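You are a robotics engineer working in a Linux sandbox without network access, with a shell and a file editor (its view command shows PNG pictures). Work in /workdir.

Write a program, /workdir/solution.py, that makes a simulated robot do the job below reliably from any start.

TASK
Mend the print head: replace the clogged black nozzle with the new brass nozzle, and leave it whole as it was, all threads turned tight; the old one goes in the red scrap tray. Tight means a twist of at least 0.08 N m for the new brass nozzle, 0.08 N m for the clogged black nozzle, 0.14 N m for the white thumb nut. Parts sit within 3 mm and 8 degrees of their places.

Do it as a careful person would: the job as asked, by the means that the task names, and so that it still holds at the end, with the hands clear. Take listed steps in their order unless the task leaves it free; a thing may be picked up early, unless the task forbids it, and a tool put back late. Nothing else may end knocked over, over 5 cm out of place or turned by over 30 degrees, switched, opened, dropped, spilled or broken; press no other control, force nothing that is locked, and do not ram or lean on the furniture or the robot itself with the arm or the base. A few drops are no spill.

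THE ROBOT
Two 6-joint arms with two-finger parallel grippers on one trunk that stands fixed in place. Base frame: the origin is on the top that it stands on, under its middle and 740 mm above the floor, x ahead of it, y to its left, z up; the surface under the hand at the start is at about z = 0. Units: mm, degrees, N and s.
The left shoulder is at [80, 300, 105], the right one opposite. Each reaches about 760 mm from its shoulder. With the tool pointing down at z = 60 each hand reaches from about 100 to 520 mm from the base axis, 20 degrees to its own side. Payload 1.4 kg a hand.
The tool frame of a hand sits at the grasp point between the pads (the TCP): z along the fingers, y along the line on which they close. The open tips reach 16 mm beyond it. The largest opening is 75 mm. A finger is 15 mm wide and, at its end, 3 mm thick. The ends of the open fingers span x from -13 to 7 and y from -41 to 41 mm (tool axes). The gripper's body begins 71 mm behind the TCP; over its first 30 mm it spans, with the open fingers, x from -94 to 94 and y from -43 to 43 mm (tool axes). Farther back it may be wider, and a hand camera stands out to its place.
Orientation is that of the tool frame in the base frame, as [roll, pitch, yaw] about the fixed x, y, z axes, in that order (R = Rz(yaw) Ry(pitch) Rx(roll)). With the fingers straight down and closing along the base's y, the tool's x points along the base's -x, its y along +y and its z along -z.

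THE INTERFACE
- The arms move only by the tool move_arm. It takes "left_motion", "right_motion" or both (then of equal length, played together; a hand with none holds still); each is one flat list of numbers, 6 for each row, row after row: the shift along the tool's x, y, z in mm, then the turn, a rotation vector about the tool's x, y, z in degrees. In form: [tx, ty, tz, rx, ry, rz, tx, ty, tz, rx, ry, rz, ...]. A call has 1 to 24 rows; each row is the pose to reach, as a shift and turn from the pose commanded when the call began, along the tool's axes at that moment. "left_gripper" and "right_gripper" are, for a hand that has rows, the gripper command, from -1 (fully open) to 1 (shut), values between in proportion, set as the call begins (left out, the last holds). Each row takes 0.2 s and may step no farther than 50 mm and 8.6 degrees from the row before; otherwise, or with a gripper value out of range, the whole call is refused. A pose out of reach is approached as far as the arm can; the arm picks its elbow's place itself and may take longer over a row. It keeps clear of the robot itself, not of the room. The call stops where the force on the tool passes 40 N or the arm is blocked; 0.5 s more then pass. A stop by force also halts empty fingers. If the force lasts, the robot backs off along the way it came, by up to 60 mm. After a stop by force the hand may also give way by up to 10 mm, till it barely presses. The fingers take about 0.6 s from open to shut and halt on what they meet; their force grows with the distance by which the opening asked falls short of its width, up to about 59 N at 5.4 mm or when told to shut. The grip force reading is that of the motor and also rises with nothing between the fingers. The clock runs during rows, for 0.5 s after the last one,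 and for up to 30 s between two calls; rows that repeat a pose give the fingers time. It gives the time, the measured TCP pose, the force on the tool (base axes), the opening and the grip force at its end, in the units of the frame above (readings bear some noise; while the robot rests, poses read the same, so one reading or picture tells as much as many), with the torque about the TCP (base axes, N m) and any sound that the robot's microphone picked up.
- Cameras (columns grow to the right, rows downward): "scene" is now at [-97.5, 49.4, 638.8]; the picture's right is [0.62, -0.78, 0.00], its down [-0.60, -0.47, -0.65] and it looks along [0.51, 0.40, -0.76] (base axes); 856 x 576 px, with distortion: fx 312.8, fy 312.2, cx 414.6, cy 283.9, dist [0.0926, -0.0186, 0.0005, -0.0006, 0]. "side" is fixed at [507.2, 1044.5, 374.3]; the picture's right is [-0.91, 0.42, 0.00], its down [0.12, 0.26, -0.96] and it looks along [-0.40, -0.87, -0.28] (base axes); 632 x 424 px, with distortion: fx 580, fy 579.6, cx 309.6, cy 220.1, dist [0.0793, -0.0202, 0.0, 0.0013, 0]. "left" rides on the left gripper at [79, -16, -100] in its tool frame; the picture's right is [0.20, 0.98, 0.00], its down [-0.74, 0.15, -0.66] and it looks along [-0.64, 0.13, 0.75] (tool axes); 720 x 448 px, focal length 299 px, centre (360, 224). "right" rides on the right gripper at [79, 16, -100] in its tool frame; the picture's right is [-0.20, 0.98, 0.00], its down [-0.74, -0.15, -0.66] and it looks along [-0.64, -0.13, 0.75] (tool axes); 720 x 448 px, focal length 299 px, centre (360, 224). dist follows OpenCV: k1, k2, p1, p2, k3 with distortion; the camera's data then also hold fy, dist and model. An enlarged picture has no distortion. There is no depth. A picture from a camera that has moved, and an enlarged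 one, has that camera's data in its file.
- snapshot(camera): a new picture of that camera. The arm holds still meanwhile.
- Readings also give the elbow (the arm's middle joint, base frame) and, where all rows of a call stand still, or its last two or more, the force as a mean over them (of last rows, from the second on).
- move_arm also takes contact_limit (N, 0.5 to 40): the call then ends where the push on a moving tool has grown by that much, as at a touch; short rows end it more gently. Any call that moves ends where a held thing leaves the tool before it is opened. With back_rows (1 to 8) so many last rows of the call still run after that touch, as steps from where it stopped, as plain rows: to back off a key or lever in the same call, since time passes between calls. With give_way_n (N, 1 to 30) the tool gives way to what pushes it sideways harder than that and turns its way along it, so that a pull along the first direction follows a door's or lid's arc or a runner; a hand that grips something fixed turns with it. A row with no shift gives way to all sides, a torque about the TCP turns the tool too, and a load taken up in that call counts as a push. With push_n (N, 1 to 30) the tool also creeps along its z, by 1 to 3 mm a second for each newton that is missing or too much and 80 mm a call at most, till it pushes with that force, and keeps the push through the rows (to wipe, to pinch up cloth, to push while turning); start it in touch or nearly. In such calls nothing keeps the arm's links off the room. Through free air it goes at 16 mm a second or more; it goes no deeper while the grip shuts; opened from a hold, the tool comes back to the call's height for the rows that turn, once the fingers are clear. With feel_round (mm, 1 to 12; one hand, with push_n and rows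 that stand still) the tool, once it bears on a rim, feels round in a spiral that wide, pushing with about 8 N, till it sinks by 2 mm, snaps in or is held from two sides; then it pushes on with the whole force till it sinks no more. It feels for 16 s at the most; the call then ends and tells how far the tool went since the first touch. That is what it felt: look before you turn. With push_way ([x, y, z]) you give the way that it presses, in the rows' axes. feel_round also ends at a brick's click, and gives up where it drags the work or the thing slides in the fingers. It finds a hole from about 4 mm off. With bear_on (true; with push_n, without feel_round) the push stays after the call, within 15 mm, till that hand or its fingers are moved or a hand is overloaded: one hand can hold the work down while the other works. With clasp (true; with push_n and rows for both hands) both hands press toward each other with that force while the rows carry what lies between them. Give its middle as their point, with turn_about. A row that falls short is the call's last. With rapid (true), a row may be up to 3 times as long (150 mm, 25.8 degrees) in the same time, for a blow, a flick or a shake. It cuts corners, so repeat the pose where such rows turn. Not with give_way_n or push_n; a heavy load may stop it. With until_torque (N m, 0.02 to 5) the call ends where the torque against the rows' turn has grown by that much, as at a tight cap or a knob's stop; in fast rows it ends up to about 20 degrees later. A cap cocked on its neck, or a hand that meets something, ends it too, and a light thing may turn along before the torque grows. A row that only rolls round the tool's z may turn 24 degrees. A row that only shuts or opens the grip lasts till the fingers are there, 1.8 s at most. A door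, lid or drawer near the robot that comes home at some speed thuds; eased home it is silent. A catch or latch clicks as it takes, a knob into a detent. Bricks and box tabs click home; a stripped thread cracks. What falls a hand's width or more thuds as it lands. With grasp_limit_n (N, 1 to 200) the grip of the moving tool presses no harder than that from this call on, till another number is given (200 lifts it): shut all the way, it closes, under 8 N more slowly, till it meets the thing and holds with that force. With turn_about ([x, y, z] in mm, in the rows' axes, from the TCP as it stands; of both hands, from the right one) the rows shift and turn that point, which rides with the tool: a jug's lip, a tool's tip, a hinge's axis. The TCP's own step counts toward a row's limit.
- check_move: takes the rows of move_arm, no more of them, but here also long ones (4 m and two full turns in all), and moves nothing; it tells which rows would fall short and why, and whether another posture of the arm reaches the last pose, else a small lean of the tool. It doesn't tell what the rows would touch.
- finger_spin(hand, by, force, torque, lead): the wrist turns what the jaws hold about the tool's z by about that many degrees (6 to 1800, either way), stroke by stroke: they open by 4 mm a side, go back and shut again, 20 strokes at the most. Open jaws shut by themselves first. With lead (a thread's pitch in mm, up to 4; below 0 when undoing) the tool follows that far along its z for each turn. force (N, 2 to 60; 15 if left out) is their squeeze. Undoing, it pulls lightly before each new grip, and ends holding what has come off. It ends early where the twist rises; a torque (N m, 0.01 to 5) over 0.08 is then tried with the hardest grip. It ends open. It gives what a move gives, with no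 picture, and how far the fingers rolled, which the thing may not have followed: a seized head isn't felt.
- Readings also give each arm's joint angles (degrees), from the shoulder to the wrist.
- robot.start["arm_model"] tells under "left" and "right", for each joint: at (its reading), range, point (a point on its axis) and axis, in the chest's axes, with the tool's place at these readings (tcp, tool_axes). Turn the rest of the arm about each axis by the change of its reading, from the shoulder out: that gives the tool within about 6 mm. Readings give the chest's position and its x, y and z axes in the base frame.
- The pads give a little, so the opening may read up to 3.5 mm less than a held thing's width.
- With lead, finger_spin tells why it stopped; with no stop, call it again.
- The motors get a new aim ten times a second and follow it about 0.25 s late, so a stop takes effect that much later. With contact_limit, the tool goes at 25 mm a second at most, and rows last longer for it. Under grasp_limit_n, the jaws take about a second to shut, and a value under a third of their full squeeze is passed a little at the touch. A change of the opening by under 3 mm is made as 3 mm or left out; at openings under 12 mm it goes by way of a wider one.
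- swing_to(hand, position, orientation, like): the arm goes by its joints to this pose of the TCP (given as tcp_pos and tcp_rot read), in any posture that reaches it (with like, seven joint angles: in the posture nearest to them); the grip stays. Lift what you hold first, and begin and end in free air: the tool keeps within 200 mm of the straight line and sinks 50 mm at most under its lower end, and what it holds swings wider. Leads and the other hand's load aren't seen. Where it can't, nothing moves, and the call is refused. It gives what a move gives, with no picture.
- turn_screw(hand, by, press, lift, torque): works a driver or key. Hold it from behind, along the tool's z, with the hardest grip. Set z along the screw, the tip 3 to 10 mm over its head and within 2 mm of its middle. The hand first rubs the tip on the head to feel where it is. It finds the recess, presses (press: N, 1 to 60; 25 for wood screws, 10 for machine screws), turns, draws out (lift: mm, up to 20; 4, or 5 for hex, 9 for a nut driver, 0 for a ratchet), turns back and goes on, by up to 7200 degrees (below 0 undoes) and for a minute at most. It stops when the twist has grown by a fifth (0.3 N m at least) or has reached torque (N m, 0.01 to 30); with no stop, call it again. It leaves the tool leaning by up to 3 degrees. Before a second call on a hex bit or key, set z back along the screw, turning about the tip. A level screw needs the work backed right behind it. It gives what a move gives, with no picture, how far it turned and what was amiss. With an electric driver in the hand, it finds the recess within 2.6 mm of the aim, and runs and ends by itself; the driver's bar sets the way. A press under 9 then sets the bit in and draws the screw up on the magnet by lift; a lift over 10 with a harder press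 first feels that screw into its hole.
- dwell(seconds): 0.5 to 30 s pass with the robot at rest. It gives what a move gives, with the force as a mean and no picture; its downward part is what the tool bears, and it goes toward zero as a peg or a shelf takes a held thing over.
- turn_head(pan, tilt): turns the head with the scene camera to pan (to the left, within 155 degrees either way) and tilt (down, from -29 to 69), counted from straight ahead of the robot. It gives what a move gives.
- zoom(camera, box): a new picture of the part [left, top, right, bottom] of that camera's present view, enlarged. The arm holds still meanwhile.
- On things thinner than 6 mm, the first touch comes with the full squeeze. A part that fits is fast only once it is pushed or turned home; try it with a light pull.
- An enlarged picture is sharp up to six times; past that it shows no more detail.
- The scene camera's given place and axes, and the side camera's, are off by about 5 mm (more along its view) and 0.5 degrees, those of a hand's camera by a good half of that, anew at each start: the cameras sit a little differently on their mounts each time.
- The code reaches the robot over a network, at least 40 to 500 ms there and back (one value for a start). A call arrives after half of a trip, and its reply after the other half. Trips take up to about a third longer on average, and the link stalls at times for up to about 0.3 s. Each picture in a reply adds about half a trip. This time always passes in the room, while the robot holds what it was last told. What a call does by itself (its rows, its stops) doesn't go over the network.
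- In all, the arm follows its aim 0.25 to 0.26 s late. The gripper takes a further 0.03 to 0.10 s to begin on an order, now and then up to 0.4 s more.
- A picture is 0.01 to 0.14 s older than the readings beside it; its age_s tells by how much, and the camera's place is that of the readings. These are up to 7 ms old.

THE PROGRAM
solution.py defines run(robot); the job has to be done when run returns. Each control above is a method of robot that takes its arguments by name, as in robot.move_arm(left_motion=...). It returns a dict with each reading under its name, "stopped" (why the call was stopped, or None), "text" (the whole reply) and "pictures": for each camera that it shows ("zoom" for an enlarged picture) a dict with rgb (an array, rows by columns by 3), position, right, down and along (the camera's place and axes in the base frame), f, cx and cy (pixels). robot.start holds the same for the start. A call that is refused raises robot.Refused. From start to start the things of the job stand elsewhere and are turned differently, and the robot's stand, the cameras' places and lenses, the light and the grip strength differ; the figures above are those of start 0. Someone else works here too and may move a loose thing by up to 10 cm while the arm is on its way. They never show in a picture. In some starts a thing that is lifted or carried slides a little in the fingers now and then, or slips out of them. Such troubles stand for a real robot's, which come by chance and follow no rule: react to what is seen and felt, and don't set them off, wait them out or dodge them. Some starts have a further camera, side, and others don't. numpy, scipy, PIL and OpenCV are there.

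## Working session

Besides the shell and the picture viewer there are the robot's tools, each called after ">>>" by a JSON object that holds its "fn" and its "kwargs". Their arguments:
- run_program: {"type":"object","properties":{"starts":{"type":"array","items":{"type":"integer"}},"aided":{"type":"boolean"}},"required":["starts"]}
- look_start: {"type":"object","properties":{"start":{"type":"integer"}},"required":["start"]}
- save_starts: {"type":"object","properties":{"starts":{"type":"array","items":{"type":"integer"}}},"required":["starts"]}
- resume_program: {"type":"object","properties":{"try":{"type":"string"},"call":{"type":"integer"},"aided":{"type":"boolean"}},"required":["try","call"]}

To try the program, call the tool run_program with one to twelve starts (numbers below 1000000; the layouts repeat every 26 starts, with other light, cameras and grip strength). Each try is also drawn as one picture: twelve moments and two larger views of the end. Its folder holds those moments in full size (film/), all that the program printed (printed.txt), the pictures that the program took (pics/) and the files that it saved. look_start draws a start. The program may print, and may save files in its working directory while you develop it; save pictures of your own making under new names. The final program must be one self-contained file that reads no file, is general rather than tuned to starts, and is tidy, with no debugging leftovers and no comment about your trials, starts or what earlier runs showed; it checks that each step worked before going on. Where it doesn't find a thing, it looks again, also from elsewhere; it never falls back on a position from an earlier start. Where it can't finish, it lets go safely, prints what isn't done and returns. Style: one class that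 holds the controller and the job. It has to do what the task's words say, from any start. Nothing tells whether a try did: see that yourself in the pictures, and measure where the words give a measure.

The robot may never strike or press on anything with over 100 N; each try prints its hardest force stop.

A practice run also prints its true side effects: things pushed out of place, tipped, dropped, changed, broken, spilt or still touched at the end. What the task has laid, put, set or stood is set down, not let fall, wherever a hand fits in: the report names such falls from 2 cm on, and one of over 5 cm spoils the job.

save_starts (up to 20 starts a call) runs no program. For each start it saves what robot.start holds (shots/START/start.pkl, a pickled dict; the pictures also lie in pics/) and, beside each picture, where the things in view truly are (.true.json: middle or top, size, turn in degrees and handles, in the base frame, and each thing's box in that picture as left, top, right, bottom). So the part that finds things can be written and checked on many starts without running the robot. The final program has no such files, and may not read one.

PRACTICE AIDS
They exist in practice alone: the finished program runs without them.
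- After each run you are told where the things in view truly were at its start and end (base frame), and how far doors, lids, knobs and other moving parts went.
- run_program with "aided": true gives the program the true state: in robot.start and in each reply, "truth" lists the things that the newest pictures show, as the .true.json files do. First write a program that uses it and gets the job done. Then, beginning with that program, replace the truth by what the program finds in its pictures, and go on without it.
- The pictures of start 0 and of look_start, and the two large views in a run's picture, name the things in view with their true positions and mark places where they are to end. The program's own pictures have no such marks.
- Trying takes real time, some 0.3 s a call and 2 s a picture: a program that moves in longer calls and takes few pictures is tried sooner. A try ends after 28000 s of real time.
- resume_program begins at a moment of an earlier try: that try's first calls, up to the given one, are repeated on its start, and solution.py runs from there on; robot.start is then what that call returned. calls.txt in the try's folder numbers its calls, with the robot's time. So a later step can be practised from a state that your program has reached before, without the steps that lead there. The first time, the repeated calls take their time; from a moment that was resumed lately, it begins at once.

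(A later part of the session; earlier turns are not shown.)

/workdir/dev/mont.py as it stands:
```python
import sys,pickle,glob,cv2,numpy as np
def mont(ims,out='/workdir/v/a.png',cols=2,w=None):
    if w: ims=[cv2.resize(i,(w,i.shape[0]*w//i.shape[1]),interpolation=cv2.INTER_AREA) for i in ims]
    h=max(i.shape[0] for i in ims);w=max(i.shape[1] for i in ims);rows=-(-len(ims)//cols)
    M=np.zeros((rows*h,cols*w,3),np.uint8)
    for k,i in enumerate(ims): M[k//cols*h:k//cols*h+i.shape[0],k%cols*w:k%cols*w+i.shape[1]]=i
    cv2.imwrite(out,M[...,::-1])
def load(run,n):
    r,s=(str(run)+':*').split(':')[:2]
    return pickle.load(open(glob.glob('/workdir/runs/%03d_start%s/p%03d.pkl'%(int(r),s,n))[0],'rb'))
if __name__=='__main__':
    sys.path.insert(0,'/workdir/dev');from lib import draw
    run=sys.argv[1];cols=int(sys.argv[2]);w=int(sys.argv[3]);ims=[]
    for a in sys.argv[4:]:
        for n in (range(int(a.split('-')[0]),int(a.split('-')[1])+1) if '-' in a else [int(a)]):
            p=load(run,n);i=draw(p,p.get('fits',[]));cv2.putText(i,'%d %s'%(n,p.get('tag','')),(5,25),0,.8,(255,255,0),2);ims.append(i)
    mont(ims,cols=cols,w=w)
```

```bash
cd /workdir; sed -n 1,260p src/g_job.py
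```

```text
    # ------------------------------------------------------------ taking and setting down

    def grips(self, name):
        """Ways to take a part as it now lies, as (cost, tool pose in the part's frame, width)."""
        part, axes = PARTS[name], self.where(name)[:3, :3]
        down, height, grips = -axes[2], lying(name, axes)[2, 3], []
        if abs(down[2]) > 0.8:
            overlap = min(14.3 - part.depth, height - 2.5)
            return [(12 * abs(tilt), grip_pose(0, level(yaw), UP * np.sign(down[2]), tilt, overlap), part.width)
                    for yaw in np.arange(90, 450, 10 if THINGS[name].round else 180) * DEG
                    for tilt in np.array([0, 12, -12, 24, -24, 40, -39]) * DEG]
        if THINGS[name].round:
            grips = self.side_grips(part, unit(down * [1, 1, 0]))
        elif down[0] > 0.7:
            grips = [(0, grip_pose(0, level(yaw), level(0), tilt, 6.3), part.width)
                     for yaw, tilt in product((90 * DEG, -90 * DEG), (-30 * DEG, -38 * DEG))]
        if name == "fan duct" or part is NOZZLE and abs(down[2]) < 0.2:
            grips += [(2 * abs(tilt), grip_pose(0, side * UP, unit(down * [1, 1, 0]), tilt, 15.4 - height), part.length)
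                      for side in (1, -1) for tilt in np.arange(-20, 31, 10) * DEG]
        return grips

    @staticmethod
    def side_grips(part, down):
        """Grips on a round part that lies on its side: across its body, or across a stem."""
        grips = []
        for side, tilt, lean in product((1, -1), np.arange(-35, 46, 5) * DEG, np.array([0, 15, -15, 30, -30]) * DEG):
            cost, way = 2 * abs(tilt) + 8 * abs(lean), turn(UP * lean) @ down
            grips.append((cost, grip_pose(0, side * np.cross(UP, way), way, tilt, 6.3 - 9 * abs(lean)), part.width))
            for end, width in part.stems:
                grip = grip_pose(0, side * np.cross(UP, way), way, tilt, 5.5 - 5 * abs(lean))
                edge = carry(grip, FINGER_EDGE)
                by_collar, on_stem = ((end * edge[np.abs(edge @ way) < radius, 2]).min() for radius in (8.5, 1))
                if on_stem - by_collar < 3.5:
                    grips.append((cost, shifted(grip, end * UP * (6.5 - by_collar)), width))
        return grips

    def choose_grip(self, name, grips):
        """The best of the grips that there is room for, as (tool pose in the part's frame, width, opening), or None."""
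        widths = sorted({grip[2] for grip in grips}, key=lambda width: abs(width - PARTS[name].width))
        for width, slack in product(widths, (14, 8)):
            choice = self.best([(cost, self.where(name) @ grip, grip) for cost, grip, w in grips if w == width],
                               self.room(width + slack, but=name), HOVER)
            if choice:
                return choice[2], width, width + slack
        return None

    def reach_round(self, name, grip, opening):
        """Brings the open fingers round a part, as deep as planned or until they touch what it lies on."""
        def goal():
            return self.where(name) @ grip

        self.set_grip(opening)
        self.go_over(goal(), HOVER)
        self.see(name)
        self.line_up(lambda: lifted(goal(), HOVER), lambda: self.see(name), 1.2)
        up = (lifted(goal(), 1) - goal())[:3, 3]
        for _ in range(3):
            stopped = not self.sink((self.tool() - goal())[:3, 3] @ up, 2.5, up, contact_limit=12)
            self.see(name)
            short = (self.tool() - goal())[:3, 3] @ up
            if abs(short) < 1.2:
                break
        tips = carry(self.tool(), [(x, y * opening / 2, 14.3) for x in (-5.8, 5.2) for y in (-1, 1)])
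        floor = carry(self.where(name), CORNERS[name])[:, 2].min()
        grounded = stopped and name in self.loose and tips[:, 2].min() < floor + 7.5
        if abs(short) < 3 or grounded:
            self.arrive(lambda: lifted(goal(), short), 2.5)
            if np.abs(self.tool() - lifted(goal(), short))[:3, 3].max() < 3.5:
                return
        raise Mishap(f"the fingers do not get round the {name}")

    def shut_on(self, name, width, force):
        """Shuts the fingers on a part; the loose sock is soft and is only pinched a little."""
        soft = name == "heater sock" and name in self.loose
        self.set_grip(width - 4 if soft else 0, force)
        self.touching = True
        if not -(13 if soft else 3.5) < self.read("grip_width") - width < 1.2:
            raise Mishap(f"the fingers did not shut on the {name}")

    def note_held(self, name):
        """From now on the part goes with the hand; the fingers have drawn it to their middle."""
        T = inverse(self.tool()) @ self.where(name)
        y, z = np.array([0, np.copysign(1, T[1, 1]), 0]), unit(T[:3, 2] * [1, 0, 1])
        if abs(T[1, 2]) > 0.7:
            y, z = level(0) if THINGS[name].round else unit(T[:3, 1] * [1, 0, 1]), np.array([0, np.sign(T[1, 2]), 0])
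        self.fitted.pop(name, None)
        self.loose.pop(name, None)
        self.held, self.held_width = name, self.read("grip_width")
        self.in_hand = self.gripped = pose(T[:3, 3] * [1, 0, 1], np.c_[np.cross(y, z), y, z])

    def release(self, slack=12):
        self.held = None
        self.set_grip(max(self.read("grip_width"), self.held_width) + slack)
        self.touching = False

    def grasp(self, name, grips):
        choice = self.choose_grip(name, grips)
        if choice is None:
            raise Mishap(f"there is no room to grip the {name}")
        self.reach_round(name, choice[0], choice[2])
        self.shut_on(name, choice[1], SQUEEZE)

    def pick_up(self, name, grips):
        self.grasp(name, grips)
        self.note_held(name)
        self.rise()
        self.see_held()

    def spots(self, need):
        """Free places on the table round the print head, as (cost, point), the best first."""
        grid = np.array([(x, y, 0.0) for x in range(-300, 301, 20) for y in range(-120, 161, 20)])
        points = carry(self.head(), grid) * [1, 1, 0]
        reach = np.linalg.norm((points - self.arm.points[0])[:, :2], axis=1)
        free = (reach > 120 + need / 2) & (reach < 430)
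        for solids, T in self.things() + [(TRUNK, np.eye(4))]:
            local = carry(inverse(T), points + 5 * UP)
            for s in solids:
                free &= (local @ s.fence[:, :3].T + s.fence[:, 3]).max(1) > need
        for point in self.littered:
            free &= np.linalg.norm(points - point, axis=1) > need
        by_mast = np.linalg.norm(points, axis=1) < 170
        cost = np.linalg.norm(grid - STUD / 2, axis=1) / 100 + np.abs(reach - 270) / 100 + 2 * by_mast
        return sorted(zip(cost[free], points[free]), key=lambda spot: spot[0])

    def set_down(self, places, check):
        """Sets the held part down in the best of the places, given as (cost, its pose), if check agrees from above."""
        name, choices = self.held, []
        for (cost, T), spin in product(places, (0, 180) if THINGS[name].round else (0,)):
            tool = shifted(T, UP) @ upright((0, 0, 0), spin * DEG) @ inverse(self.in_hand)
            if tool[2, 2] < -0.6:
                choices.append((cost + 3 * (1 + tool[2, 2]), tool, T))
        choice = self.best(choices, self.room(self.held_width + 12), HOVER)
        if choice is None:
            raise Mishap(f"there is no room to set the {name} down")
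        self.go_over(choice[1], HOVER)
        check(choice[2])
        self.see_held()
        self.move(shifted(choice[1], UP * 12), 10)
        if abs(self.touch_down(self.lowest(choice[2]))) > 9:
            raise Mishap(f"the {name} does not come down on the place meant for it")
        self.loose[name] = pose(self.where(name)[:3, 3] * [1, 1, 0] + choice[2][2, 3] * UP, choice[2][:3, :3])
        self.release()
        self.rise()

    def lowest(self, T):
        """The height of the held part's lowest point, were it at the pose T."""
        return carry(T, CORNERS[self.held])[:, 2].min()

    def touch_down(self, floor):
        """Lowers the held part until it goes no further; gives how far over the expected floor that is."""
        self.touching, height = True, self.lowest(self.where(self.held)) - floor
        for depth in (height, *[2.5] * 6):
            self.sink(depth, contact_limit=10)
            before, height = height, self.lowest(self.where(self.held)) - floor
            if before - height < 1:
                break
        self.sink(min((self.aimed() - self.tool())[2, 3] + 1, 0))
        return height

    def slants(self, name, in_hand, width):
        """Poses in which a part so held can be let go on the table, as (cost, pose), the best first:
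        those from which it falls least and ends nearest to its first lie."""
        hand, lie = hand_balls(width + 12, self.mount()[:3, 3]), THINGS[name].lies[0]
        poses = [resting(name, *lie)] + [
            lying(name, turn([(180 + lean) * DEG, 0, 0]) @ turn([0, tilt * DEG, 0]) @ in_hand[:3, :3])
            for lean, tilt in product(range(-45, 46, 15), range(-45, 46, 5))]
        ups = np.array(poses)[:, 2, :3]
        ends, falls = topple(name, ups)
        costs = 20 * np.abs(np.arccos(ends[:, 2]) - abs(lie[0]) * DEG) + 8 * np.linalg.norm(ends - ups, axis=1) + falls
        costs[1:] += 2
        free = [tool[2, 2] < -0.6 and (carry(tool, hand[:, :3])[:, 2] - hand[:, 3]).min() > -1.5
                for T in poses for tool in [T @ inverse(in_hand)]]
        return [(costs[k], poses[k]) for k in np.argsort(costs) if free[k]]

    def park(self, places=None):
        """Sets the held part down on a bare piece of the table."""
        name, radius = self.held, 50 if self.held == "fan duct" else 30

        def check(place):
            point = carry(place, CORNERS[name]).mean(0) * [1, 1, 0]
            if not self.is_bare(point, radius):
                self.littered.append(point)
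                raise Mishap(f"something lies where the {name} is to be set down")

        self.set_down(places or [(cost + fall, upright(spot, yaw * DEG) @ slant) for (cost, spot), (fall, slant), yaw in product(
            self.spots(radius + 15)[:25], self.slants(name, self.in_hand, self.held_width)[:6], range(0, 360, 20))], check)
        if topple(name, self.loose[name][2:3, :3])[1][0] > 0.5 or not self.see_loose(name, 6):
            self.locate(name)

    def scrap(self):
        """Sets the held nozzle down in the tray."""
        def check(place):
            if not self.see_loose("tray", 8) or np.linalg.norm((self.loose["tray"] - place)[:2, 3]) > 12:
                self.locate("tray")
                raise Mishap("the tray has been moved")

        name = self.held
        self.set_down([(cost, self.loose["tray"] @ upright(4 * UP, yaw * DEG) @ resting(name, tilt))
                       for yaw in range(0, 360, 15) for cost, tilt in ((0, 90), (0, 40), (2, 25), (6, 0))], check)
        self.locate(name)

    # ------------------------------------------------------------ threads

    def over_seat(self, name, roll, rise=0.0):
        """The tool pose that has a part on the print head in the middle of its pads, with the last joint at roll."""
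        position = self.seat(name, max(self.fitted[name] + rise, 0) + PARTS[name].depth)[:3, 3]
        yaw = heading(self.arm.points[0] - position) + roll
        for _ in range(5):
            tool = pointing_down(position + 2 * level(yaw), yaw)
            yaw += roll - (self.joints(tool) - self.error())[5]
        return tool

    def roll_range(self, name):
        """The widest range through which the open hand can roll round a part on the print head."""
        gap, rolls = self.room(PARTS[name].width + 13, but=name), np.linspace(-ROLL, ROLL, 22)
        free = [self.leeway(q) > 0.5 and gap(q) > -1
                for roll in rolls for q in [posture(self.arm, self.over_seat(name, roll))]]
        runs = [[roll for roll, _ in run] for ok, run in groupby(zip(rolls, free), lambda pair: pair[1]) if ok]
        run = max(runs, key=len, default=[])
        if len(run) < 4:
            raise Mishap(f"there is no room to turn the {name}")
        return run[0], run[-1]

    def start_turning(self, name, roll):
        self.reach_round(name, inverse(self.where(name)) @ self.over_seat(name, roll), PARTS[name].width + 13)

    def stroke(self, name, first, last, force):
        """Grips a part on its thread at one roll of the hand and turns it to the other; gives the twist at the end."""
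        self.set_grip(PARTS[name].width + 13)
        self.touching = False
        self.move(self.over_seat(name, first), turning=16, rapid=True)
        self.see(name)
        self.move(self.over_seat(name, first))
        self.arrive(lambda: self.over_seat(name, first), 1.5)
        self.shut_on(name, PARTS[name].width, force)
        rise = PITCH * (last - first) / (2 * np.pi)
        self.move(self.over_seat(name, last, rise), turning=12, rapid=True)
        self.fitted[name] = float(np.clip(self.fitted[name] + rise, 0, PARTS[name].inside))
        if self.read("grip_width") < PARTS[name].width - 4:
            raise Mishap(f"the fingers slid off the {name}")
        return self.read("torque")[2]

    def comes_away(self, name):
        """Pulls lightly at the gripped part, and further if it gives; tells whether it came."""
        start = self.tool()[2, 3]
        for pulls, least in ((1, 1.5), (2, 5.0)):
            self.sink(-4.5, 2)
            if self.tool()[2, 3] - start < least:
                self.sink(4.5 * pulls, 4)
                return False
        self.fitted[name] += self.tool()[2, 3] - start
        return True

    def unscrew(self, name):
        low, high = self.roll_range(name)
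        self.start_turning(name, low)
        for turns in np.arange(0, 12, (high - low) / (2 * np.pi)):
            self.stroke(name, low, high, 45 if turns < 5 or self.fitted[name] > 1.5 else 60)
            if (self.fitted[name] > 2.5 or turns > 4) and self.comes_away(name):
```

```bash
cd /workdir; sed -n 261,520p src/g_job.py; cat dev/plain.py; cat dev/build.py
```

```text
                return
        raise Mishap(f"the {name} does not come off its thread")

    def tighten(self, name):
        """Turns a part down until the fingers slide round it with more than the twist that it needs."""
        part, (low, high) = PARTS[name], self.roll_range(name)
        self.start_turning(name, high)
        self.move(self.over_seat(name, low), turning=12, rapid=True)
        free, squeeze, proofs, weak = [self.read("torque")[2]], SQUEEZE, 0, 0
        for _ in range(int(14 * 2 * np.pi / (high - low))):
            twist = self.stroke(name, min(low + 40 * DEG, high) if proofs else high, low, squeeze)
            if self.fitted[name] > 1.2:
                free.append(twist)
            elif twist - np.median(free) > 1.2 * part.tight:
                proofs += 1
            else:
                proofs, weak = 0, weak + (high - low) / (2 * np.pi)
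                squeeze = SQUEEZE + (0 if weak < 3 else 12)
            if proofs == 2:
                self.held_width = part.width
                self.release(13)
                return self.rise()
        raise Mishap(f"the {name} does not come tight")

    # ------------------------------------------------------------ taking off and putting on

    def take_off(self, name):
        part = PARTS[name]
        if part.tight:
            self.unscrew(name)
        else:
            self.grasp(name, self.grips(name))
        self.note_held(name)
        for _ in range(3):
            short = part.clear + 8 - (self.where(name) - self.seat(name))[2, 3]
            if short < 4:
                break
            self.sink(-short, 2.5)
        else:
            raise Mishap(f"the {name} does not come off")
        self.touching = False
        self.see_held()

    def fitting(self, name, in_hand):
        """The spin at its seat with which a part so held is best put on the print head, or None."""
        part = PARTS[name]
        if in_hand[2, 2] > -np.cos(part.slant * DEG) or in_hand[0, 2] < -0.5:
            return None
        height = 4 if part.tight else 1
        spins = [upright((0, 0, 0), yaw * DEG) for yaw in range(0, 360, 10 if THINGS[name].round else 360)]
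        choice = self.best([(0, self.seat(name, height) @ spin @ inverse(in_hand), spin) for spin in spins],
                           self.room(part.width + 8, but=name, load=False), part.clear + 8 - height)
        return choice and choice[2:]

    def fitting_grips(self, name):
        """The grips with which a part can be put on the print head; a lying nozzle is taken at a slant from its top."""
        grips = [grip for grip in self.grips(name) if grip[2] == PARTS[name].width]
        if abs(self.where(name)[2, 2]) <= 0.8:
            grips = [(cost / 2 + 8 * abs(grip[2, 2] + 0.65), grip, width) for cost, grip, width in grips if cost < 4]
        keys = [(grip[2, :3] if THINGS[name].round else grip).round(2).tobytes() for _, grip, _ in grips]
        fits = {key: self.fitting(name, inverse(grip)) for key, (_, grip, _) in dict(zip(keys, grips)).items()}
        return [grip for key, grip in zip(keys, grips) if fits[key]]

    def righting_grips(self, name):
        """All the grips on a part; the further it can then be set upright, the less they cost."""
        if PARTS[name] is NOZZLE:
            return self.grips(name)
        return [(cost / 4 + fall, grip, width) for cost, grip, width in self.grips(name)
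                for fall, _ in self.slants(name, inverse(grip), width)[:1]]

    def lay_out(self, name):
        """Lays the held part down; a nozzle where it can be taken so as to be put on, even if it rolls a little."""
        if PARTS[name] is not NOZZLE:
            return self.park()
        grip = resting(name, 90) @ grip_pose(0, np.array([0, -1.0, 0]), np.array([1.0, 0, 0]), 40 * DEG, 6.3)
        gap, places = self.room(PARTS[name].width + 20, load=False), []
        for (cost, spot), yaw in product(self.spots(40)[:60], np.arange(-90, 91, 30) * DEG):
            way = heading(spot - self.arm.points[0]) + yaw
            if all(self.best([(0, upright(spot, way + error) @ grip)], gap, HOVER) for error in (-0.15, 0.15)):
                places.append((cost + abs(yaw) / 2, upright(spot, way) @ resting(name, 90)))
        self.park(places)

    def fetch(self, name):
        """Takes up a part so that it can be put on; one that lies awkwardly is first laid out better."""
        for _ in range(6):
            if self.held and self.held_width > 12 and self.fitting(name, self.in_hand):
                return
            if self.held:
                self.shunned.append(self.q + self.error())
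                self.lay_out(name)
            grips = self.fitting_grips(name)
            self.pick_up(name, grips if self.choose_grip(name, grips) else self.righting_grips(name))
        raise Mishap(f"the {name} cannot be taken so that it can be put on")

    def put_on(self, name):
        part, spin = PARTS[name], self.fitting(name, self.in_hand)[0]

        def over(height):
            return self.seat(name, height) @ spin @ inverse(self.in_hand)

        def look():
            self.see_held(self.see_head())
            return (self.where(name) - self.seat(name))[2, 3]

        self.go(over(part.clear + 12))
        look()
        for _ in range(3):
            self.line_up(lambda: over(part.mouth + 3), look, 0.6)
            self.touching = True
            before, height = np.inf, part.mouth + 3
            while part.inside <= height < before - 1.5:
                self.sink(height - part.entry + 2.5, contact_limit=13)
                before, height = height, look()
            if height < part.inside:
                self.fitted[name] = height
                self.release(10)
                self.rise()
                return self.see(name)
            self.sink(height - part.mouth - 5, 3)
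            self.touching = False
        raise Mishap(f"the {name} does not go on")

    def press_home(self, name):
        """Presses the sock down with the fingertips until it snaps home or bears a firm push."""
        self.set_grip(14)
        roll = np.clip(self.q[5], *self.roll_range(name))
        self.go(self.over_seat(name, roll, 14.3 + 10))
        self.see(name)
        self.line_up(lambda: self.over_seat(name, roll, 14.3 + 3), lambda: self.see(name), 1)
        self.touching, idle = True, self.read("force")[2]
        for depth in (6, *[2.5] * 10):
            if not self.sink(depth) or "snap" in self.reading["text"] or self.read("force")[2] - idle > 33:
                break
        self.sink((self.aimed() - self.tool())[2, 3], 4)
        self.rise()

    # ------------------------------------------------------------ the job

    def remove(self, name):
        """Takes a part off the print head and, unless it is the nozzle, lays it aside."""
        if name in self.fitted:
            self.take_off(name)
        if self.held and PARTS[name] is not NOZZLE:
            self.park()

    def discard(self, name):
        """Sees to it that a part lies in the tray."""
        if not self.held and not self.in_tray(self.where(name)):
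            self.pick_up(name, self.grips(name))
        if self.held:
            self.scrap()
        if not self.in_tray(self.where(name)):
            raise Mishap(f"the {name} is not in the tray")

    def install(self, name):
        """Puts a part on the print head, makes it fast and checks that it sits home."""
        part = PARTS[name]
        if self.fitted.get(name, np.inf) > part.inside:
            self.fetch(name)
            self.put_on(name)
        if part.tight:
            self.tighten(name)
        elif name == "heater sock":
            self.press_home(name)
        self.see(name)
        if abs(self.fitted[name]) > 2:
            raise Mishap(f"the {name} does not sit in its place")

    def recover(self, name):
        """Brings the hand back into free air after a mishap and finds out where the part has got to."""
        if not self.held and self.touching:
            self.held_width = PARTS[name].width
            self.release(8)
        self.rise()
        if self.held:
            return
        last = self.where(name)
        if np.linalg.norm((last - self.seat(name))[:2, 3]) < 30 and last[2, 3] > 60:
            self.set_grip(60)
            self.look_at(self.seat(name)[:3, 3], 150)
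            self.loose.pop(name, None)
            self.fitted[name] = np.clip(self.fitted.get(name, 3), 0, PARTS[name].inside)
            if self.see_fitted(name, 4, 0.4):
                return
            del self.fitted[name]
        self.fitted.pop(name, None)
        self.loose[name] = last
        self.set_grip(75)
        self.locate(name)

    def attempt(self, step, name):
        """Does a step, putting things right and trying again after a mishap; tells whether it is done."""
        self.shunned = []
        for tries in range(1, 9):
            try:
                if tries > 1:
                    self.recover(name)
                if tries in (4, 7) and step == self.install and self.held:
                    self.lay_out(name)
                step(name)
                return True
            except self.troubles as trouble:
                print(f"Try {tries} to {step.__name__} the {name}: {trouble}.")
                self.shunned.append(self.q + self.error())
        self.let_go()
        return False

    def let_go(self):
        """Frees the hand: what it holds goes on a bare piece of the table, or else straight down."""
        for _ in range(4):
            with suppress(*self.troubles):
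                if self.held:
                    self.rise()
                    self.park()
        with suppress(*self.troubles):
            if self.held:
                self.touch_down(0)
            self.release()
            self.rise()

    def withdraw(self):
        """Takes the hand well away from everything."""
        self.rise()
        gap = self.room()
        choice = self.best([(cost, pointing_down(spot + 150 * UP, heading(self.arm.points[0] - spot)))
                            for cost, spot in self.spots(60)], lambda q: gap(q) - 60)
        if choice:
            self.go(choice[1])

    def mend(self):
        """Does the whole job and prints how it went."""
        steps = [(self.remove, name) for name in ("thumb nut", "fan duct", "heater sock", "old nozzle")]
        steps += [(self.discard, "old nozzle")]
        steps += [(self.install, name) for name in ("new nozzle", "heater sock", "fan duct", "thumb nut")]
        try:
            self.survey()
            for step, name in list(steps):
                if self.attempt(step, name):
                    steps.remove((step, name))
                elif step != self.discard:
                    break
        except self.troubles as trouble:
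            print(f"Giving up: {trouble}.")
        if self.hand:
            with suppress(*self.troubles):
                self.withdraw()
        undone = ", ".join(f"{step.__name__} the {name}" for step, name in steps)
        print(f"Not done: {undone}." if steps else "The print head is mended and the old nozzle lies in the tray.")


def run(robot):
    PrintHeadMender(robot).mend()
import sys;sys.path.insert(0,'/workdir/dev')
from lib import *
import traceback
def run(robot):
    s=Dev(robot)
    try: s.mend();s.checkpoint('done')
    except Exception: s.p(traceback.format_exc());print(traceback.format_exc()[-300:])
import glob
open('/workdir/solution.py','w').write(''.join(open(f).read() for f in sorted(glob.glob('/workdir/src/*.py'))))
```

```bash
cd /workdir; cat dev/lib.py; cat dev/exp_drop.py; cat dev/lg dev/sm dev/sd; cat dev/mm.py; ls dev; ls runs | tail -20
```

```text
"dev access to the source parts + logging"
import glob,pickle,sys,os,time
import linecache
_src=''.join(open(_f).read() for _f in sorted(glob.glob('/workdir/src/*.py')))
linecache.cache['ALL']=(len(_src),None,_src.splitlines(True),'ALL')
exec(compile(_src,'ALL','exec'))
np.set_printoptions(precision=2,suppress=True,linewidth=200)
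T00=time.time()
K=np.array([1,1,1,1/DEG,1/DEG,1/DEG])
def draw(p,fits):
    im=p['rgb'].copy()
    for f in fits:
        for u,g in zip(pixels(p,carry(f.pose,f.edges.points)),f.found):
            im[int(np.clip(u[1],0,im.shape[0]-1)),int(np.clip(u[0],0,im.shape[1]-1))]=(0,255,0) if g>.4 else (255,0,255)
    return im
class Dev(PrintHeadMender):
    def __init__(s,robot):
        s.n=0;s.ncall=0;s.truth={};s.log=open('log.txt','w',buffering=1)
        super().__init__(robot)
        for t in robot.start.get('truth',[]): s.truth[t['name']]=t
    def p(s,*a): print(*a,file=s.log)
    def call(s,control,**a):
        r=super().call(control,**a);s.ncall+=1
        for t in r.get('truth',[]): s.truth[t['name']]=t
        if 'left_tcp_pos' in r and s.hand:
            T=inverse(s.head())@s.tool()
            ex=[l for l in r['text'].split('\n') if not l.startswith(('stops so far','clock','left_','right_','chest','head pan','left joints','right joints'))]
            m=a.get(s.hand+'_motion')
            s.p('#%d %.0fs/%.0f'%(s.ncall,r['clock'],time.time()-T00),control,'%dr'%(len(m)//6) if m else '',{k.replace(s.hand+'_',''):(round(v,2) if isinstance(v,float) else v) for k,v in a.items() if 'motion' not in k and k!='hand'} or '',
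              '-> p',T[:3,3].round(1),'z',(T[:2,2]/DEG).round(1),'j6 %.0f'%(s.q[5]/DEG),'F',s.read('force'),'Tz',s.read('torque')[2],'w',s.read('grip_width'),s.read('grasp_force'),*ex)
        return r
    def save(s,p,fits=(),tag=''):
        q={k:v for k,v in p.items() if isinstance(k,str)}
        if s.hand: q.update(eye=s.eye(),tool=s.tool(),head=s.head(),mount=s.mount(),width=float(s.read('grip_width')),hand=s.hand,in_hand=s.in_hand,held=s.held,fitted=dict(s.fitted),q=s.q)
        q.update(tag=tag,fits=list(fits),truth=dict(s.truth));pickle.dump(q,open('p%03d.pkl'%s.n,'wb'));s.n+=1
    def measure(s,picture,solids,predict,own_cov,others,least=.35):
        g=predict(s.state);f=super().measure(picture,solids,predict,own_cov,others,least);tag=sys._getframe(1).f_code.co_name
        s.p('  pic',s.n,tag,'score %.2f n %d'%(f.score,len(f.found)),'surprise',(offset(g,f.pose)*K).round(1));s.save(picture,[f],tag);return f
    def shot(s,points,margin=10,tag=''):
        p=s.picture(np.atleast_2d(points),margin);s.p('  pic',s.n,tag);s.save(p,tag=tag);return p
    def side(s,at,half=45,tag='side',cam='side'):
        p=s.start['pictures'][cam];Hh,W=p['rgb'].shape[:2];u=pixels(p,carry(inverse(camera_pose(p)),[at]))[0]
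        k=min(half*p['f']/np.linalg.norm(np.array(at)-p['position']),Hh/2-1);kw=k*W/Hh;u=np.clip(u,[kw,k],[W-kw,Hh-k])
        p=s.call('zoom',camera=cam,box=[int(u[0]-kw),int(u[1]-k),int(u[0]+kw),int(u[1]+k)])['pictures']['zoom'];s.p('  pic',s.n,tag);s.save(p,tag=tag)
    def tr(s,name):
        t=s.truth.get(name);s.p('  TRUTH',name,t and (t['centre'],t['yaw'],t['tilt'],t['foot_top_z']))
    def checkpoint(s,tag):
        d={k:v for k,v in vars(s).items() if k not in('robot','log')};pickle.dump(d,open('ck_%s.pkl'%tag,'wb'));s.p('CHECKPOINT',tag,'call',s.ncall)
    def restore(s,run,tag):
        d=pickle.load(open(glob.glob('/workdir/runs/%s/ck_%s.pkl'%(run,tag))[0],'rb'));vars(s).update(d);s.n=0
        if isinstance(s.fitted,list):
            N={'nut':'thumb nut','duct':'fan duct','sock':'heater sock'};s.fitted={N.get(k,k):0.0 for k in s.fitted}
            h,st,cv,q,aim,rd=s.head_guess,s.state,s.cov,s.q,s.aim,s.reading;s.choose_hand(h);s.state,s.cov,s.q,s.aim=st,cv,q,aim
    def note_fit(s,picture,f):
        tag=sys._getframe(1).f_code.co_name
        if not s.hand: s.p('  pic',s.n,tag,'score %.2f n %d'%(f.score,len(f.found)));return s.save(picture,[f],tag)
        s.p('  pic',s.n,tag,'score %.2f n %d'%(f.score,len(f.found)),*(('moved',(offset(s.gripped,s.mount()@f.pose)*K).round(1),'rel',(offset(s.seat(s.held),s.eye()@f.pose)*K)[:5].round(1)) if tag=='see_held' else ('at',carry(inverse(s.head()),(s.eye()@f.pose)[:3,3]).round(1))));s.save(picture,[f],tag)
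    def note_bare(s,picture,c):
        s.p('  pic',s.n,'bare n',len(c),'top',np.sort(c)[::-1][[0,min(11,len(c)-1)]].round(3) if len(c) else '');s.save(picture,tag='bare')
    def true_pose(s,name):
        t=s.truth[TN[name]];c=np.array(t['centre']);y=t['yaw']*DEG
        if name in('tray','stand','leaflet'): return upright(c*[1,1,0],y)
        if name=='fan duct': return upright(c*[1,1,0]+25*level(y),y)@PARTS[name].rest
        R=turn(UP*(y+NY))@turn([0,t['tilt']*DEG,0])
        if t['tilt']<10: return upright(c*[1,1,0],0)@PARTS[name].rest
        return pose(c-.5*R[:,2],R)
    def compare(s,n):
        import truth as TR
        T=TR.truth(n%26);H=TR.head_true(n%26);out=['head',(offset(H,s.head())*K)[[0,1,5]].round(1)]
        for k,P in s.loose.items():
            t=T.get(TN[k])
            if t is None: out+=[k,'?'];continue
            a=carry(inverse(s.head()),P[:3,3])-carry(inverse(H),t['centre']);ax=P[:3,2] if 'nozzle' in k else P[:3,0];per=360 if 'nozzle' in k else 180
            out+=[k,a[:2+('nozzle' in k)].round().astype(int),'y%d'%(((heading(ax)-heading(s.head()[:3,0])+heading(H[:3,0]))/DEG-t['yaw']+per/2)%per-per/2)]+(['t%d'%(np.arccos(P[2,2])/DEG-t['tilt'])] if 'nozzle' in k else [])
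        s.p('COMPARE',*out);return out
    def cheat(s,n):
        import truth as TR
        s.truth={**TR.truth(n%26),**s.truth}
        for k in ('tray','stand','leaflet','new nozzle'):
            if TN[k] in s.truth: s.loose[k]=s.true_pose(k)
NY=0
TN={'tray':'red scrap tray','stand':'nozzle stand','leaflet':'print head leaflet','new nozzle':'new brass nozzle','old nozzle':'clogged black nozzle','thumb nut':'white thumb nut','fan duct':'fan duct','heater sock':'heater sock'}
def _wrap(name):
    f=getattr(PrintHeadMender,name)
    def g(s,*a,**k):
        s.p('>>',name,*[x if isinstance(x,str) else round(float(x),2) for x in a if isinstance(x,(str,float,int))])
        if name in CK: s.checkpoint('%s_%d'%(name,s.ncall))
        try: return f(s,*a,**k)
        except Exception as e:
            if name in('remove','install','recover','discard'): s.p('!!',name,repr(e))
            raise
    g.__name__=name;setattr(Dev,name,g)
CK=('remove','install','put_on','tighten','park','scrap')
for _n in CK+('discard','unscrew','set_down','pick_up','lay_out','stroke','spot','locate','recover','press_home','take_off','fetch','withdraw','look_at'):
    if hasattr(PrintHeadMender,_n): _wrap(_n)
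import sys;sys.path.insert(0,'/workdir/dev')
from lib import *
import traceback
def cmp(s,name):
    t=s.truth.get(TN[name]);T=s.loose.get(name)
    if T is None or t is None: return s.p('  CMP',name,'none',t and (t['centre'],t['tilt']))
    s.p('  CMP',name,'est',carry(T,CORNERS[name].min(0)/2+CORNERS[name].max(0)/2).round(),'tilt %.0f'%(np.arccos(np.clip(T[2,2],-1,1))/DEG),'up',T[2,:3].round(2),'true',t['centre'],t['tilt'])
def run(robot):
    s=Dev(robot);rng=np.random.default_rng(int(abs(robot.start['left_tcp_pos'][0]*1000+robot.start['left_force'][0]*77)))
    try:
        s.survey()
        for n in ("thumb nut","fan duct","heater sock"): s.attempt(s.remove,n)
        s.checkpoint('bare')
        for name in ("fan duct","thumb nut","heater sock")*2:
            s.p('==== DROP',name);s.shunned=[]
            try:
                s.fetch(name)
                ch=[]
                for c,p in s.spots(22):
                    l=carry(inverse(s.head()),p)
                    if abs(l[0]-15)<130 and -70<l[1]<110:
                        for k in range(4):
                            ch.append((rng.random()*30,pointing_down(p+UP*rng.uniform(70,120),rng.random()*7)@pose(axes=turn(np.r_[rng.uniform(-35,35,2)*DEG,0]))))
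                g=s.room();c=s.best(ch,lambda q:g(q)-15);s.go(c[1])
                s.loose[name]=s.where(name);s.held=None;s.set_grip(60);s.call('dwell',seconds=2)
                def back(n):
                    if not s.held: cmp(s,n)
                    s.fetch(n);s.p('  FETCHED',n);s.park();cmp(s,n)
                back.__name__='back'
                for k in range(4):
                    try:
                        s.recover(name);back(name);s.p('==== OK',name,k);print('ok',name,k);break
                    except s.troubles as e:
                        s.p('!! drop',repr(e));cmp(s,name);s.shunned.append(s.q+s.error())
                        if 'not found' in str(e): print('LOST',name);s.loose.pop(name,None);break
                else: print('FAILED',name);s.let_go()
            except (*s.troubles,KeyError) as e: s.p('!! setup',repr(e));print('setup',name,e);s.let_go()
        s.withdraw()
    except Exception: s.p(traceback.format_exc());print(traceback.format_exc()[-300:])
#!/bin/bash
# last run's log (or run glob $1)
d=$(ls -dt /workdir/runs/${1:-*}* | head -1); echo $d; sed 's/  */ /g; s/\[ /[/g; s/\. / /g; s/\.\]/]/g; s/move_arm //; s/-0 /0 /g' $d/log.txt
#!/usr/bin/env python3
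"summary of logs: sm RUN[_startS]"
import sys,glob,re,numpy as np
for d in sorted(glob.glob('/workdir/runs/%s*'%sys.argv[1]),key=lambda d:int(d.split('start')[-1])):
    L=open(d+'/log.txt').read().split('\n');o=[];n=0;sc={};t=''
    for l in L:
        m=re.match(r'#(\d+) (\d+)s',l)
        if m:
            t=m.group(1)
            if 'heard' in l: o.append('<'+l.split('heard:')[1].strip()[:14]+'>')
            if 'stopped' in l and 'changed' not in l and 'cha' not in l: o.append('[STOP#%s %s]'%(t,l.split('):')[-1][:50]))
        if l.startswith('>> stroke'): n+=1;continue
        if l.startswith('>>') or l.startswith('!!'):
            if n: o.append('x%d'%n);n=0
            w=l.split()
            if l.startswith('!!'): o.append('\n   !!#%s %s\n  '%(t,l.split('(',1)[1][:-1]))
            elif w[1] in('remove','install'): o.append('| %s:%s'%(w[1][:3],w[-2][:3]+w[-1][:1]))
            elif w[1] in('lay_out','locate','look_at','put_on'): o.append({'lay_out':'LAY','locate':'L','look_at':'.','put_on':'put'}[w[1]])
        m=re.match(r'\s+pic (\d+) (\w+) score ([\d.]+)',l)
        if m and m.group(2) not in('spot','find_head'): sc.setdefault(m.group(2),[]).append((float(m.group(3)),int(m.group(1))))
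    print(d.split('/')[-1],*o);print('   min',*['%s %.2f@%d'%(k[4:],*min(v)) for k,v in sc.items()],'Traceback' in '\n'.join(L) and 'FAILED' or '')
#!/usr/bin/env python3
"summary of drop logs"
import sys,glob,re
for d in sorted(glob.glob('/workdir/runs/%s*'%sys.argv[1]),key=lambda d:int(d.split('start')[-1])):
    L=open(d+'/log.txt').read().split('\n');o=[];t='';on=False;pic=''
    print('\n##',d.split('/')[-1],end='')
    for l in L:
        m=re.match(r'#(\d+) (\d+)s',l)
        if m:
            t=m.group(1)
            if on and 'stopped' in l and 'changed' not in l: print(' [STOP#%s %s]'%(t,l.split('):')[-1][:40]),end='')
        m=re.match(r'\s+pic (\d+) (\w+) score ([\d.]+)',l)
        if m: pic='%s:%s'%(m.group(1),m.group(3))
        if l.startswith('==== DROP'): on=True;print('\n',l[10:],end=': ')
        if not on: continue
        if l.startswith('  CMP'):
            m=re.search(r'tilt (\d+) .*\] ([\d.]+)$',l)
            print(' {%s t%s/%s}'%(pic,m.group(1),m.group(2)) if m else ' {none %s}'%l.split('none')[-1],end='')
        if l.startswith('!!') and 'recover' not in l: print(' !!#%s@%s %s'%(t,pic,l.split("('",1)[-1][:-2].replace('the ','')),end='')
        if l.startswith('>> ') and l.split()[1] in('lay_out','look_at','pick_up'): print({'lay_out':' LAY','look_at':'.','pick_up':' P'}[l.split()[1]],end='')
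        if l.startswith('==== OK'): print(' OK',end='')
print()
"mm.py cols width [raw] RUN:START:ID ... (crops round the fit)"
import sys;sys.path.insert(0,'/workdir/dev')
from lib import *
from mont import load,mont
cols=int(sys.argv[1]);w=int(sys.argv[2]);ims=[];raw='raw' in sys.argv
for a in sys.argv[3:]:
    if a=='raw': continue
    r,s,n=a.split(':');p=load(r+':'+s,int(n));i=p['rgb'].copy() if raw else draw(p,p['fits'])
    H,W=i.shape[:2];c=np.array([W/2,H/2]);h=H/2
    if p['fits'] and len(p['fits'][0].edges.points):
        u=pixels(p,carry(p['fits'][0].pose,p['fits'][0].edges.points));h=min(H/2,np.ptp(u,axis=0).max()*.8);c=np.clip(u.mean(0),h,[W-h,H-h])
    i=cv2.resize(i[int(c[1]-h):int(c[1]+h),int(c[0]-h):int(c[0]+h)],(w,w),interpolation=cv2.INTER_CUBIC)
    cv2.putText(i,'%s:%s %.2f'%(s,n,p['fits'][0].score if p['fits'] else 0),(5,18),0,.55,(255,255,0),1);ims.append(i)
mont(ims,cols=cols)
D.pkl
D2.pkl
__pycache__
build.py
dim2.py
dimfit.py
ed.py
exp_drop.py
exp_twist.py
feas.py
feas2.py
fits.pkl
h.py
kin.py
lg
lib.py
map.py
mm.py
model.py
mont.py
plain.py
plot.py
sd
sm
t1.py
t10.py
t11.py
t12.py
t2.py
t20.py
t21.py
t22.py
t23.py
t24.py
t25.py
t26.py
t27.py
t28.py
t29.py
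t3.py
t4.py
t5.py
t6.py
t7.py
t8.py
t9.py
tri.py
truth.py
vis.py
033_start19
033_start9
034_start105
034_start106
034_start108
034_start124
034_start128
035_start107
035_start114
035_start115
035_start117
035_start118
036_start0
036_start15
036_start16
036_start20
036_start24
036_start4
036_start5
036_start8
```

```bash
cd /workdir; python3 dev/mm.py 6 250 raw 036:5:174 036:20:176 036:20:182 036:24:82 036:5:89 036:0:178 036:15:309 036:0:82 036:20:114 036:5:188 036:15:263 036:20:148 036:20:205 036:4:74 036:8:237 036:0:180 036:0:185; cp v/a.png v/raw.png;  python3 dev/mm.py 6 250 036:5:174 036:20:176 036:20:182 036:24:82 036:5:89 036:0:178 036:15:309 036:0:82 036:20:114 036:5:188 036:15:263 036:20:148 036:20:205 036:4:74 036:8:237 036:0:180 036:0:185; cat dev/mont.py
```

```text
import sys,pickle,glob,cv2,numpy as np
def mont(ims,out='/workdir/v/a.png',cols=2,w=None):
    if w: ims=[cv2.resize(i,(w,i.shape[0]*w//i.shape[1]),interpolation=cv2.INTER_AREA) for i in ims]
    h=max(i.shape[0] for i in ims);w=max(i.shape[1] for i in ims);rows=-(-len(ims)//cols)
    M=np.zeros((rows*h,cols*w,3),np.uint8)
    for k,i in enumerate(ims): M[k//cols*h:k//cols*h+i.shape[0],k%cols*w:k%cols*w+i.shape[1]]=i
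    cv2.imwrite(out,M[...,::-1])
def load(run,n):
    r,s=(str(run)+':*').split(':')[:2]
    return pickle.load(open(glob.glob('/workdir/runs/%03d_start%s/p%03d.pkl'%(int(r),s,n))[0],'rb'))
if __name__=='__main__':
    sys.path.insert(0,'/workdir/dev');from lib import draw
    run=sys.argv[1];cols=int(sys.argv[2]);w=int(sys.argv[3]);ims=[]
    for a in sys.argv[4:]:
        for n in (range(int(a.split('-')[0]),int(a.split('-')[1])+1) if '-' in a else [int(a)]):
            p=load(run,n);i=draw(p,p.get('fits',[]));cv2.putText(i,'%d %s'%(n,p.get('tag','')),(5,25),0,.8,(255,255,0),2);ims.append(i)
    mont(ims,cols=cols,w=w)
```

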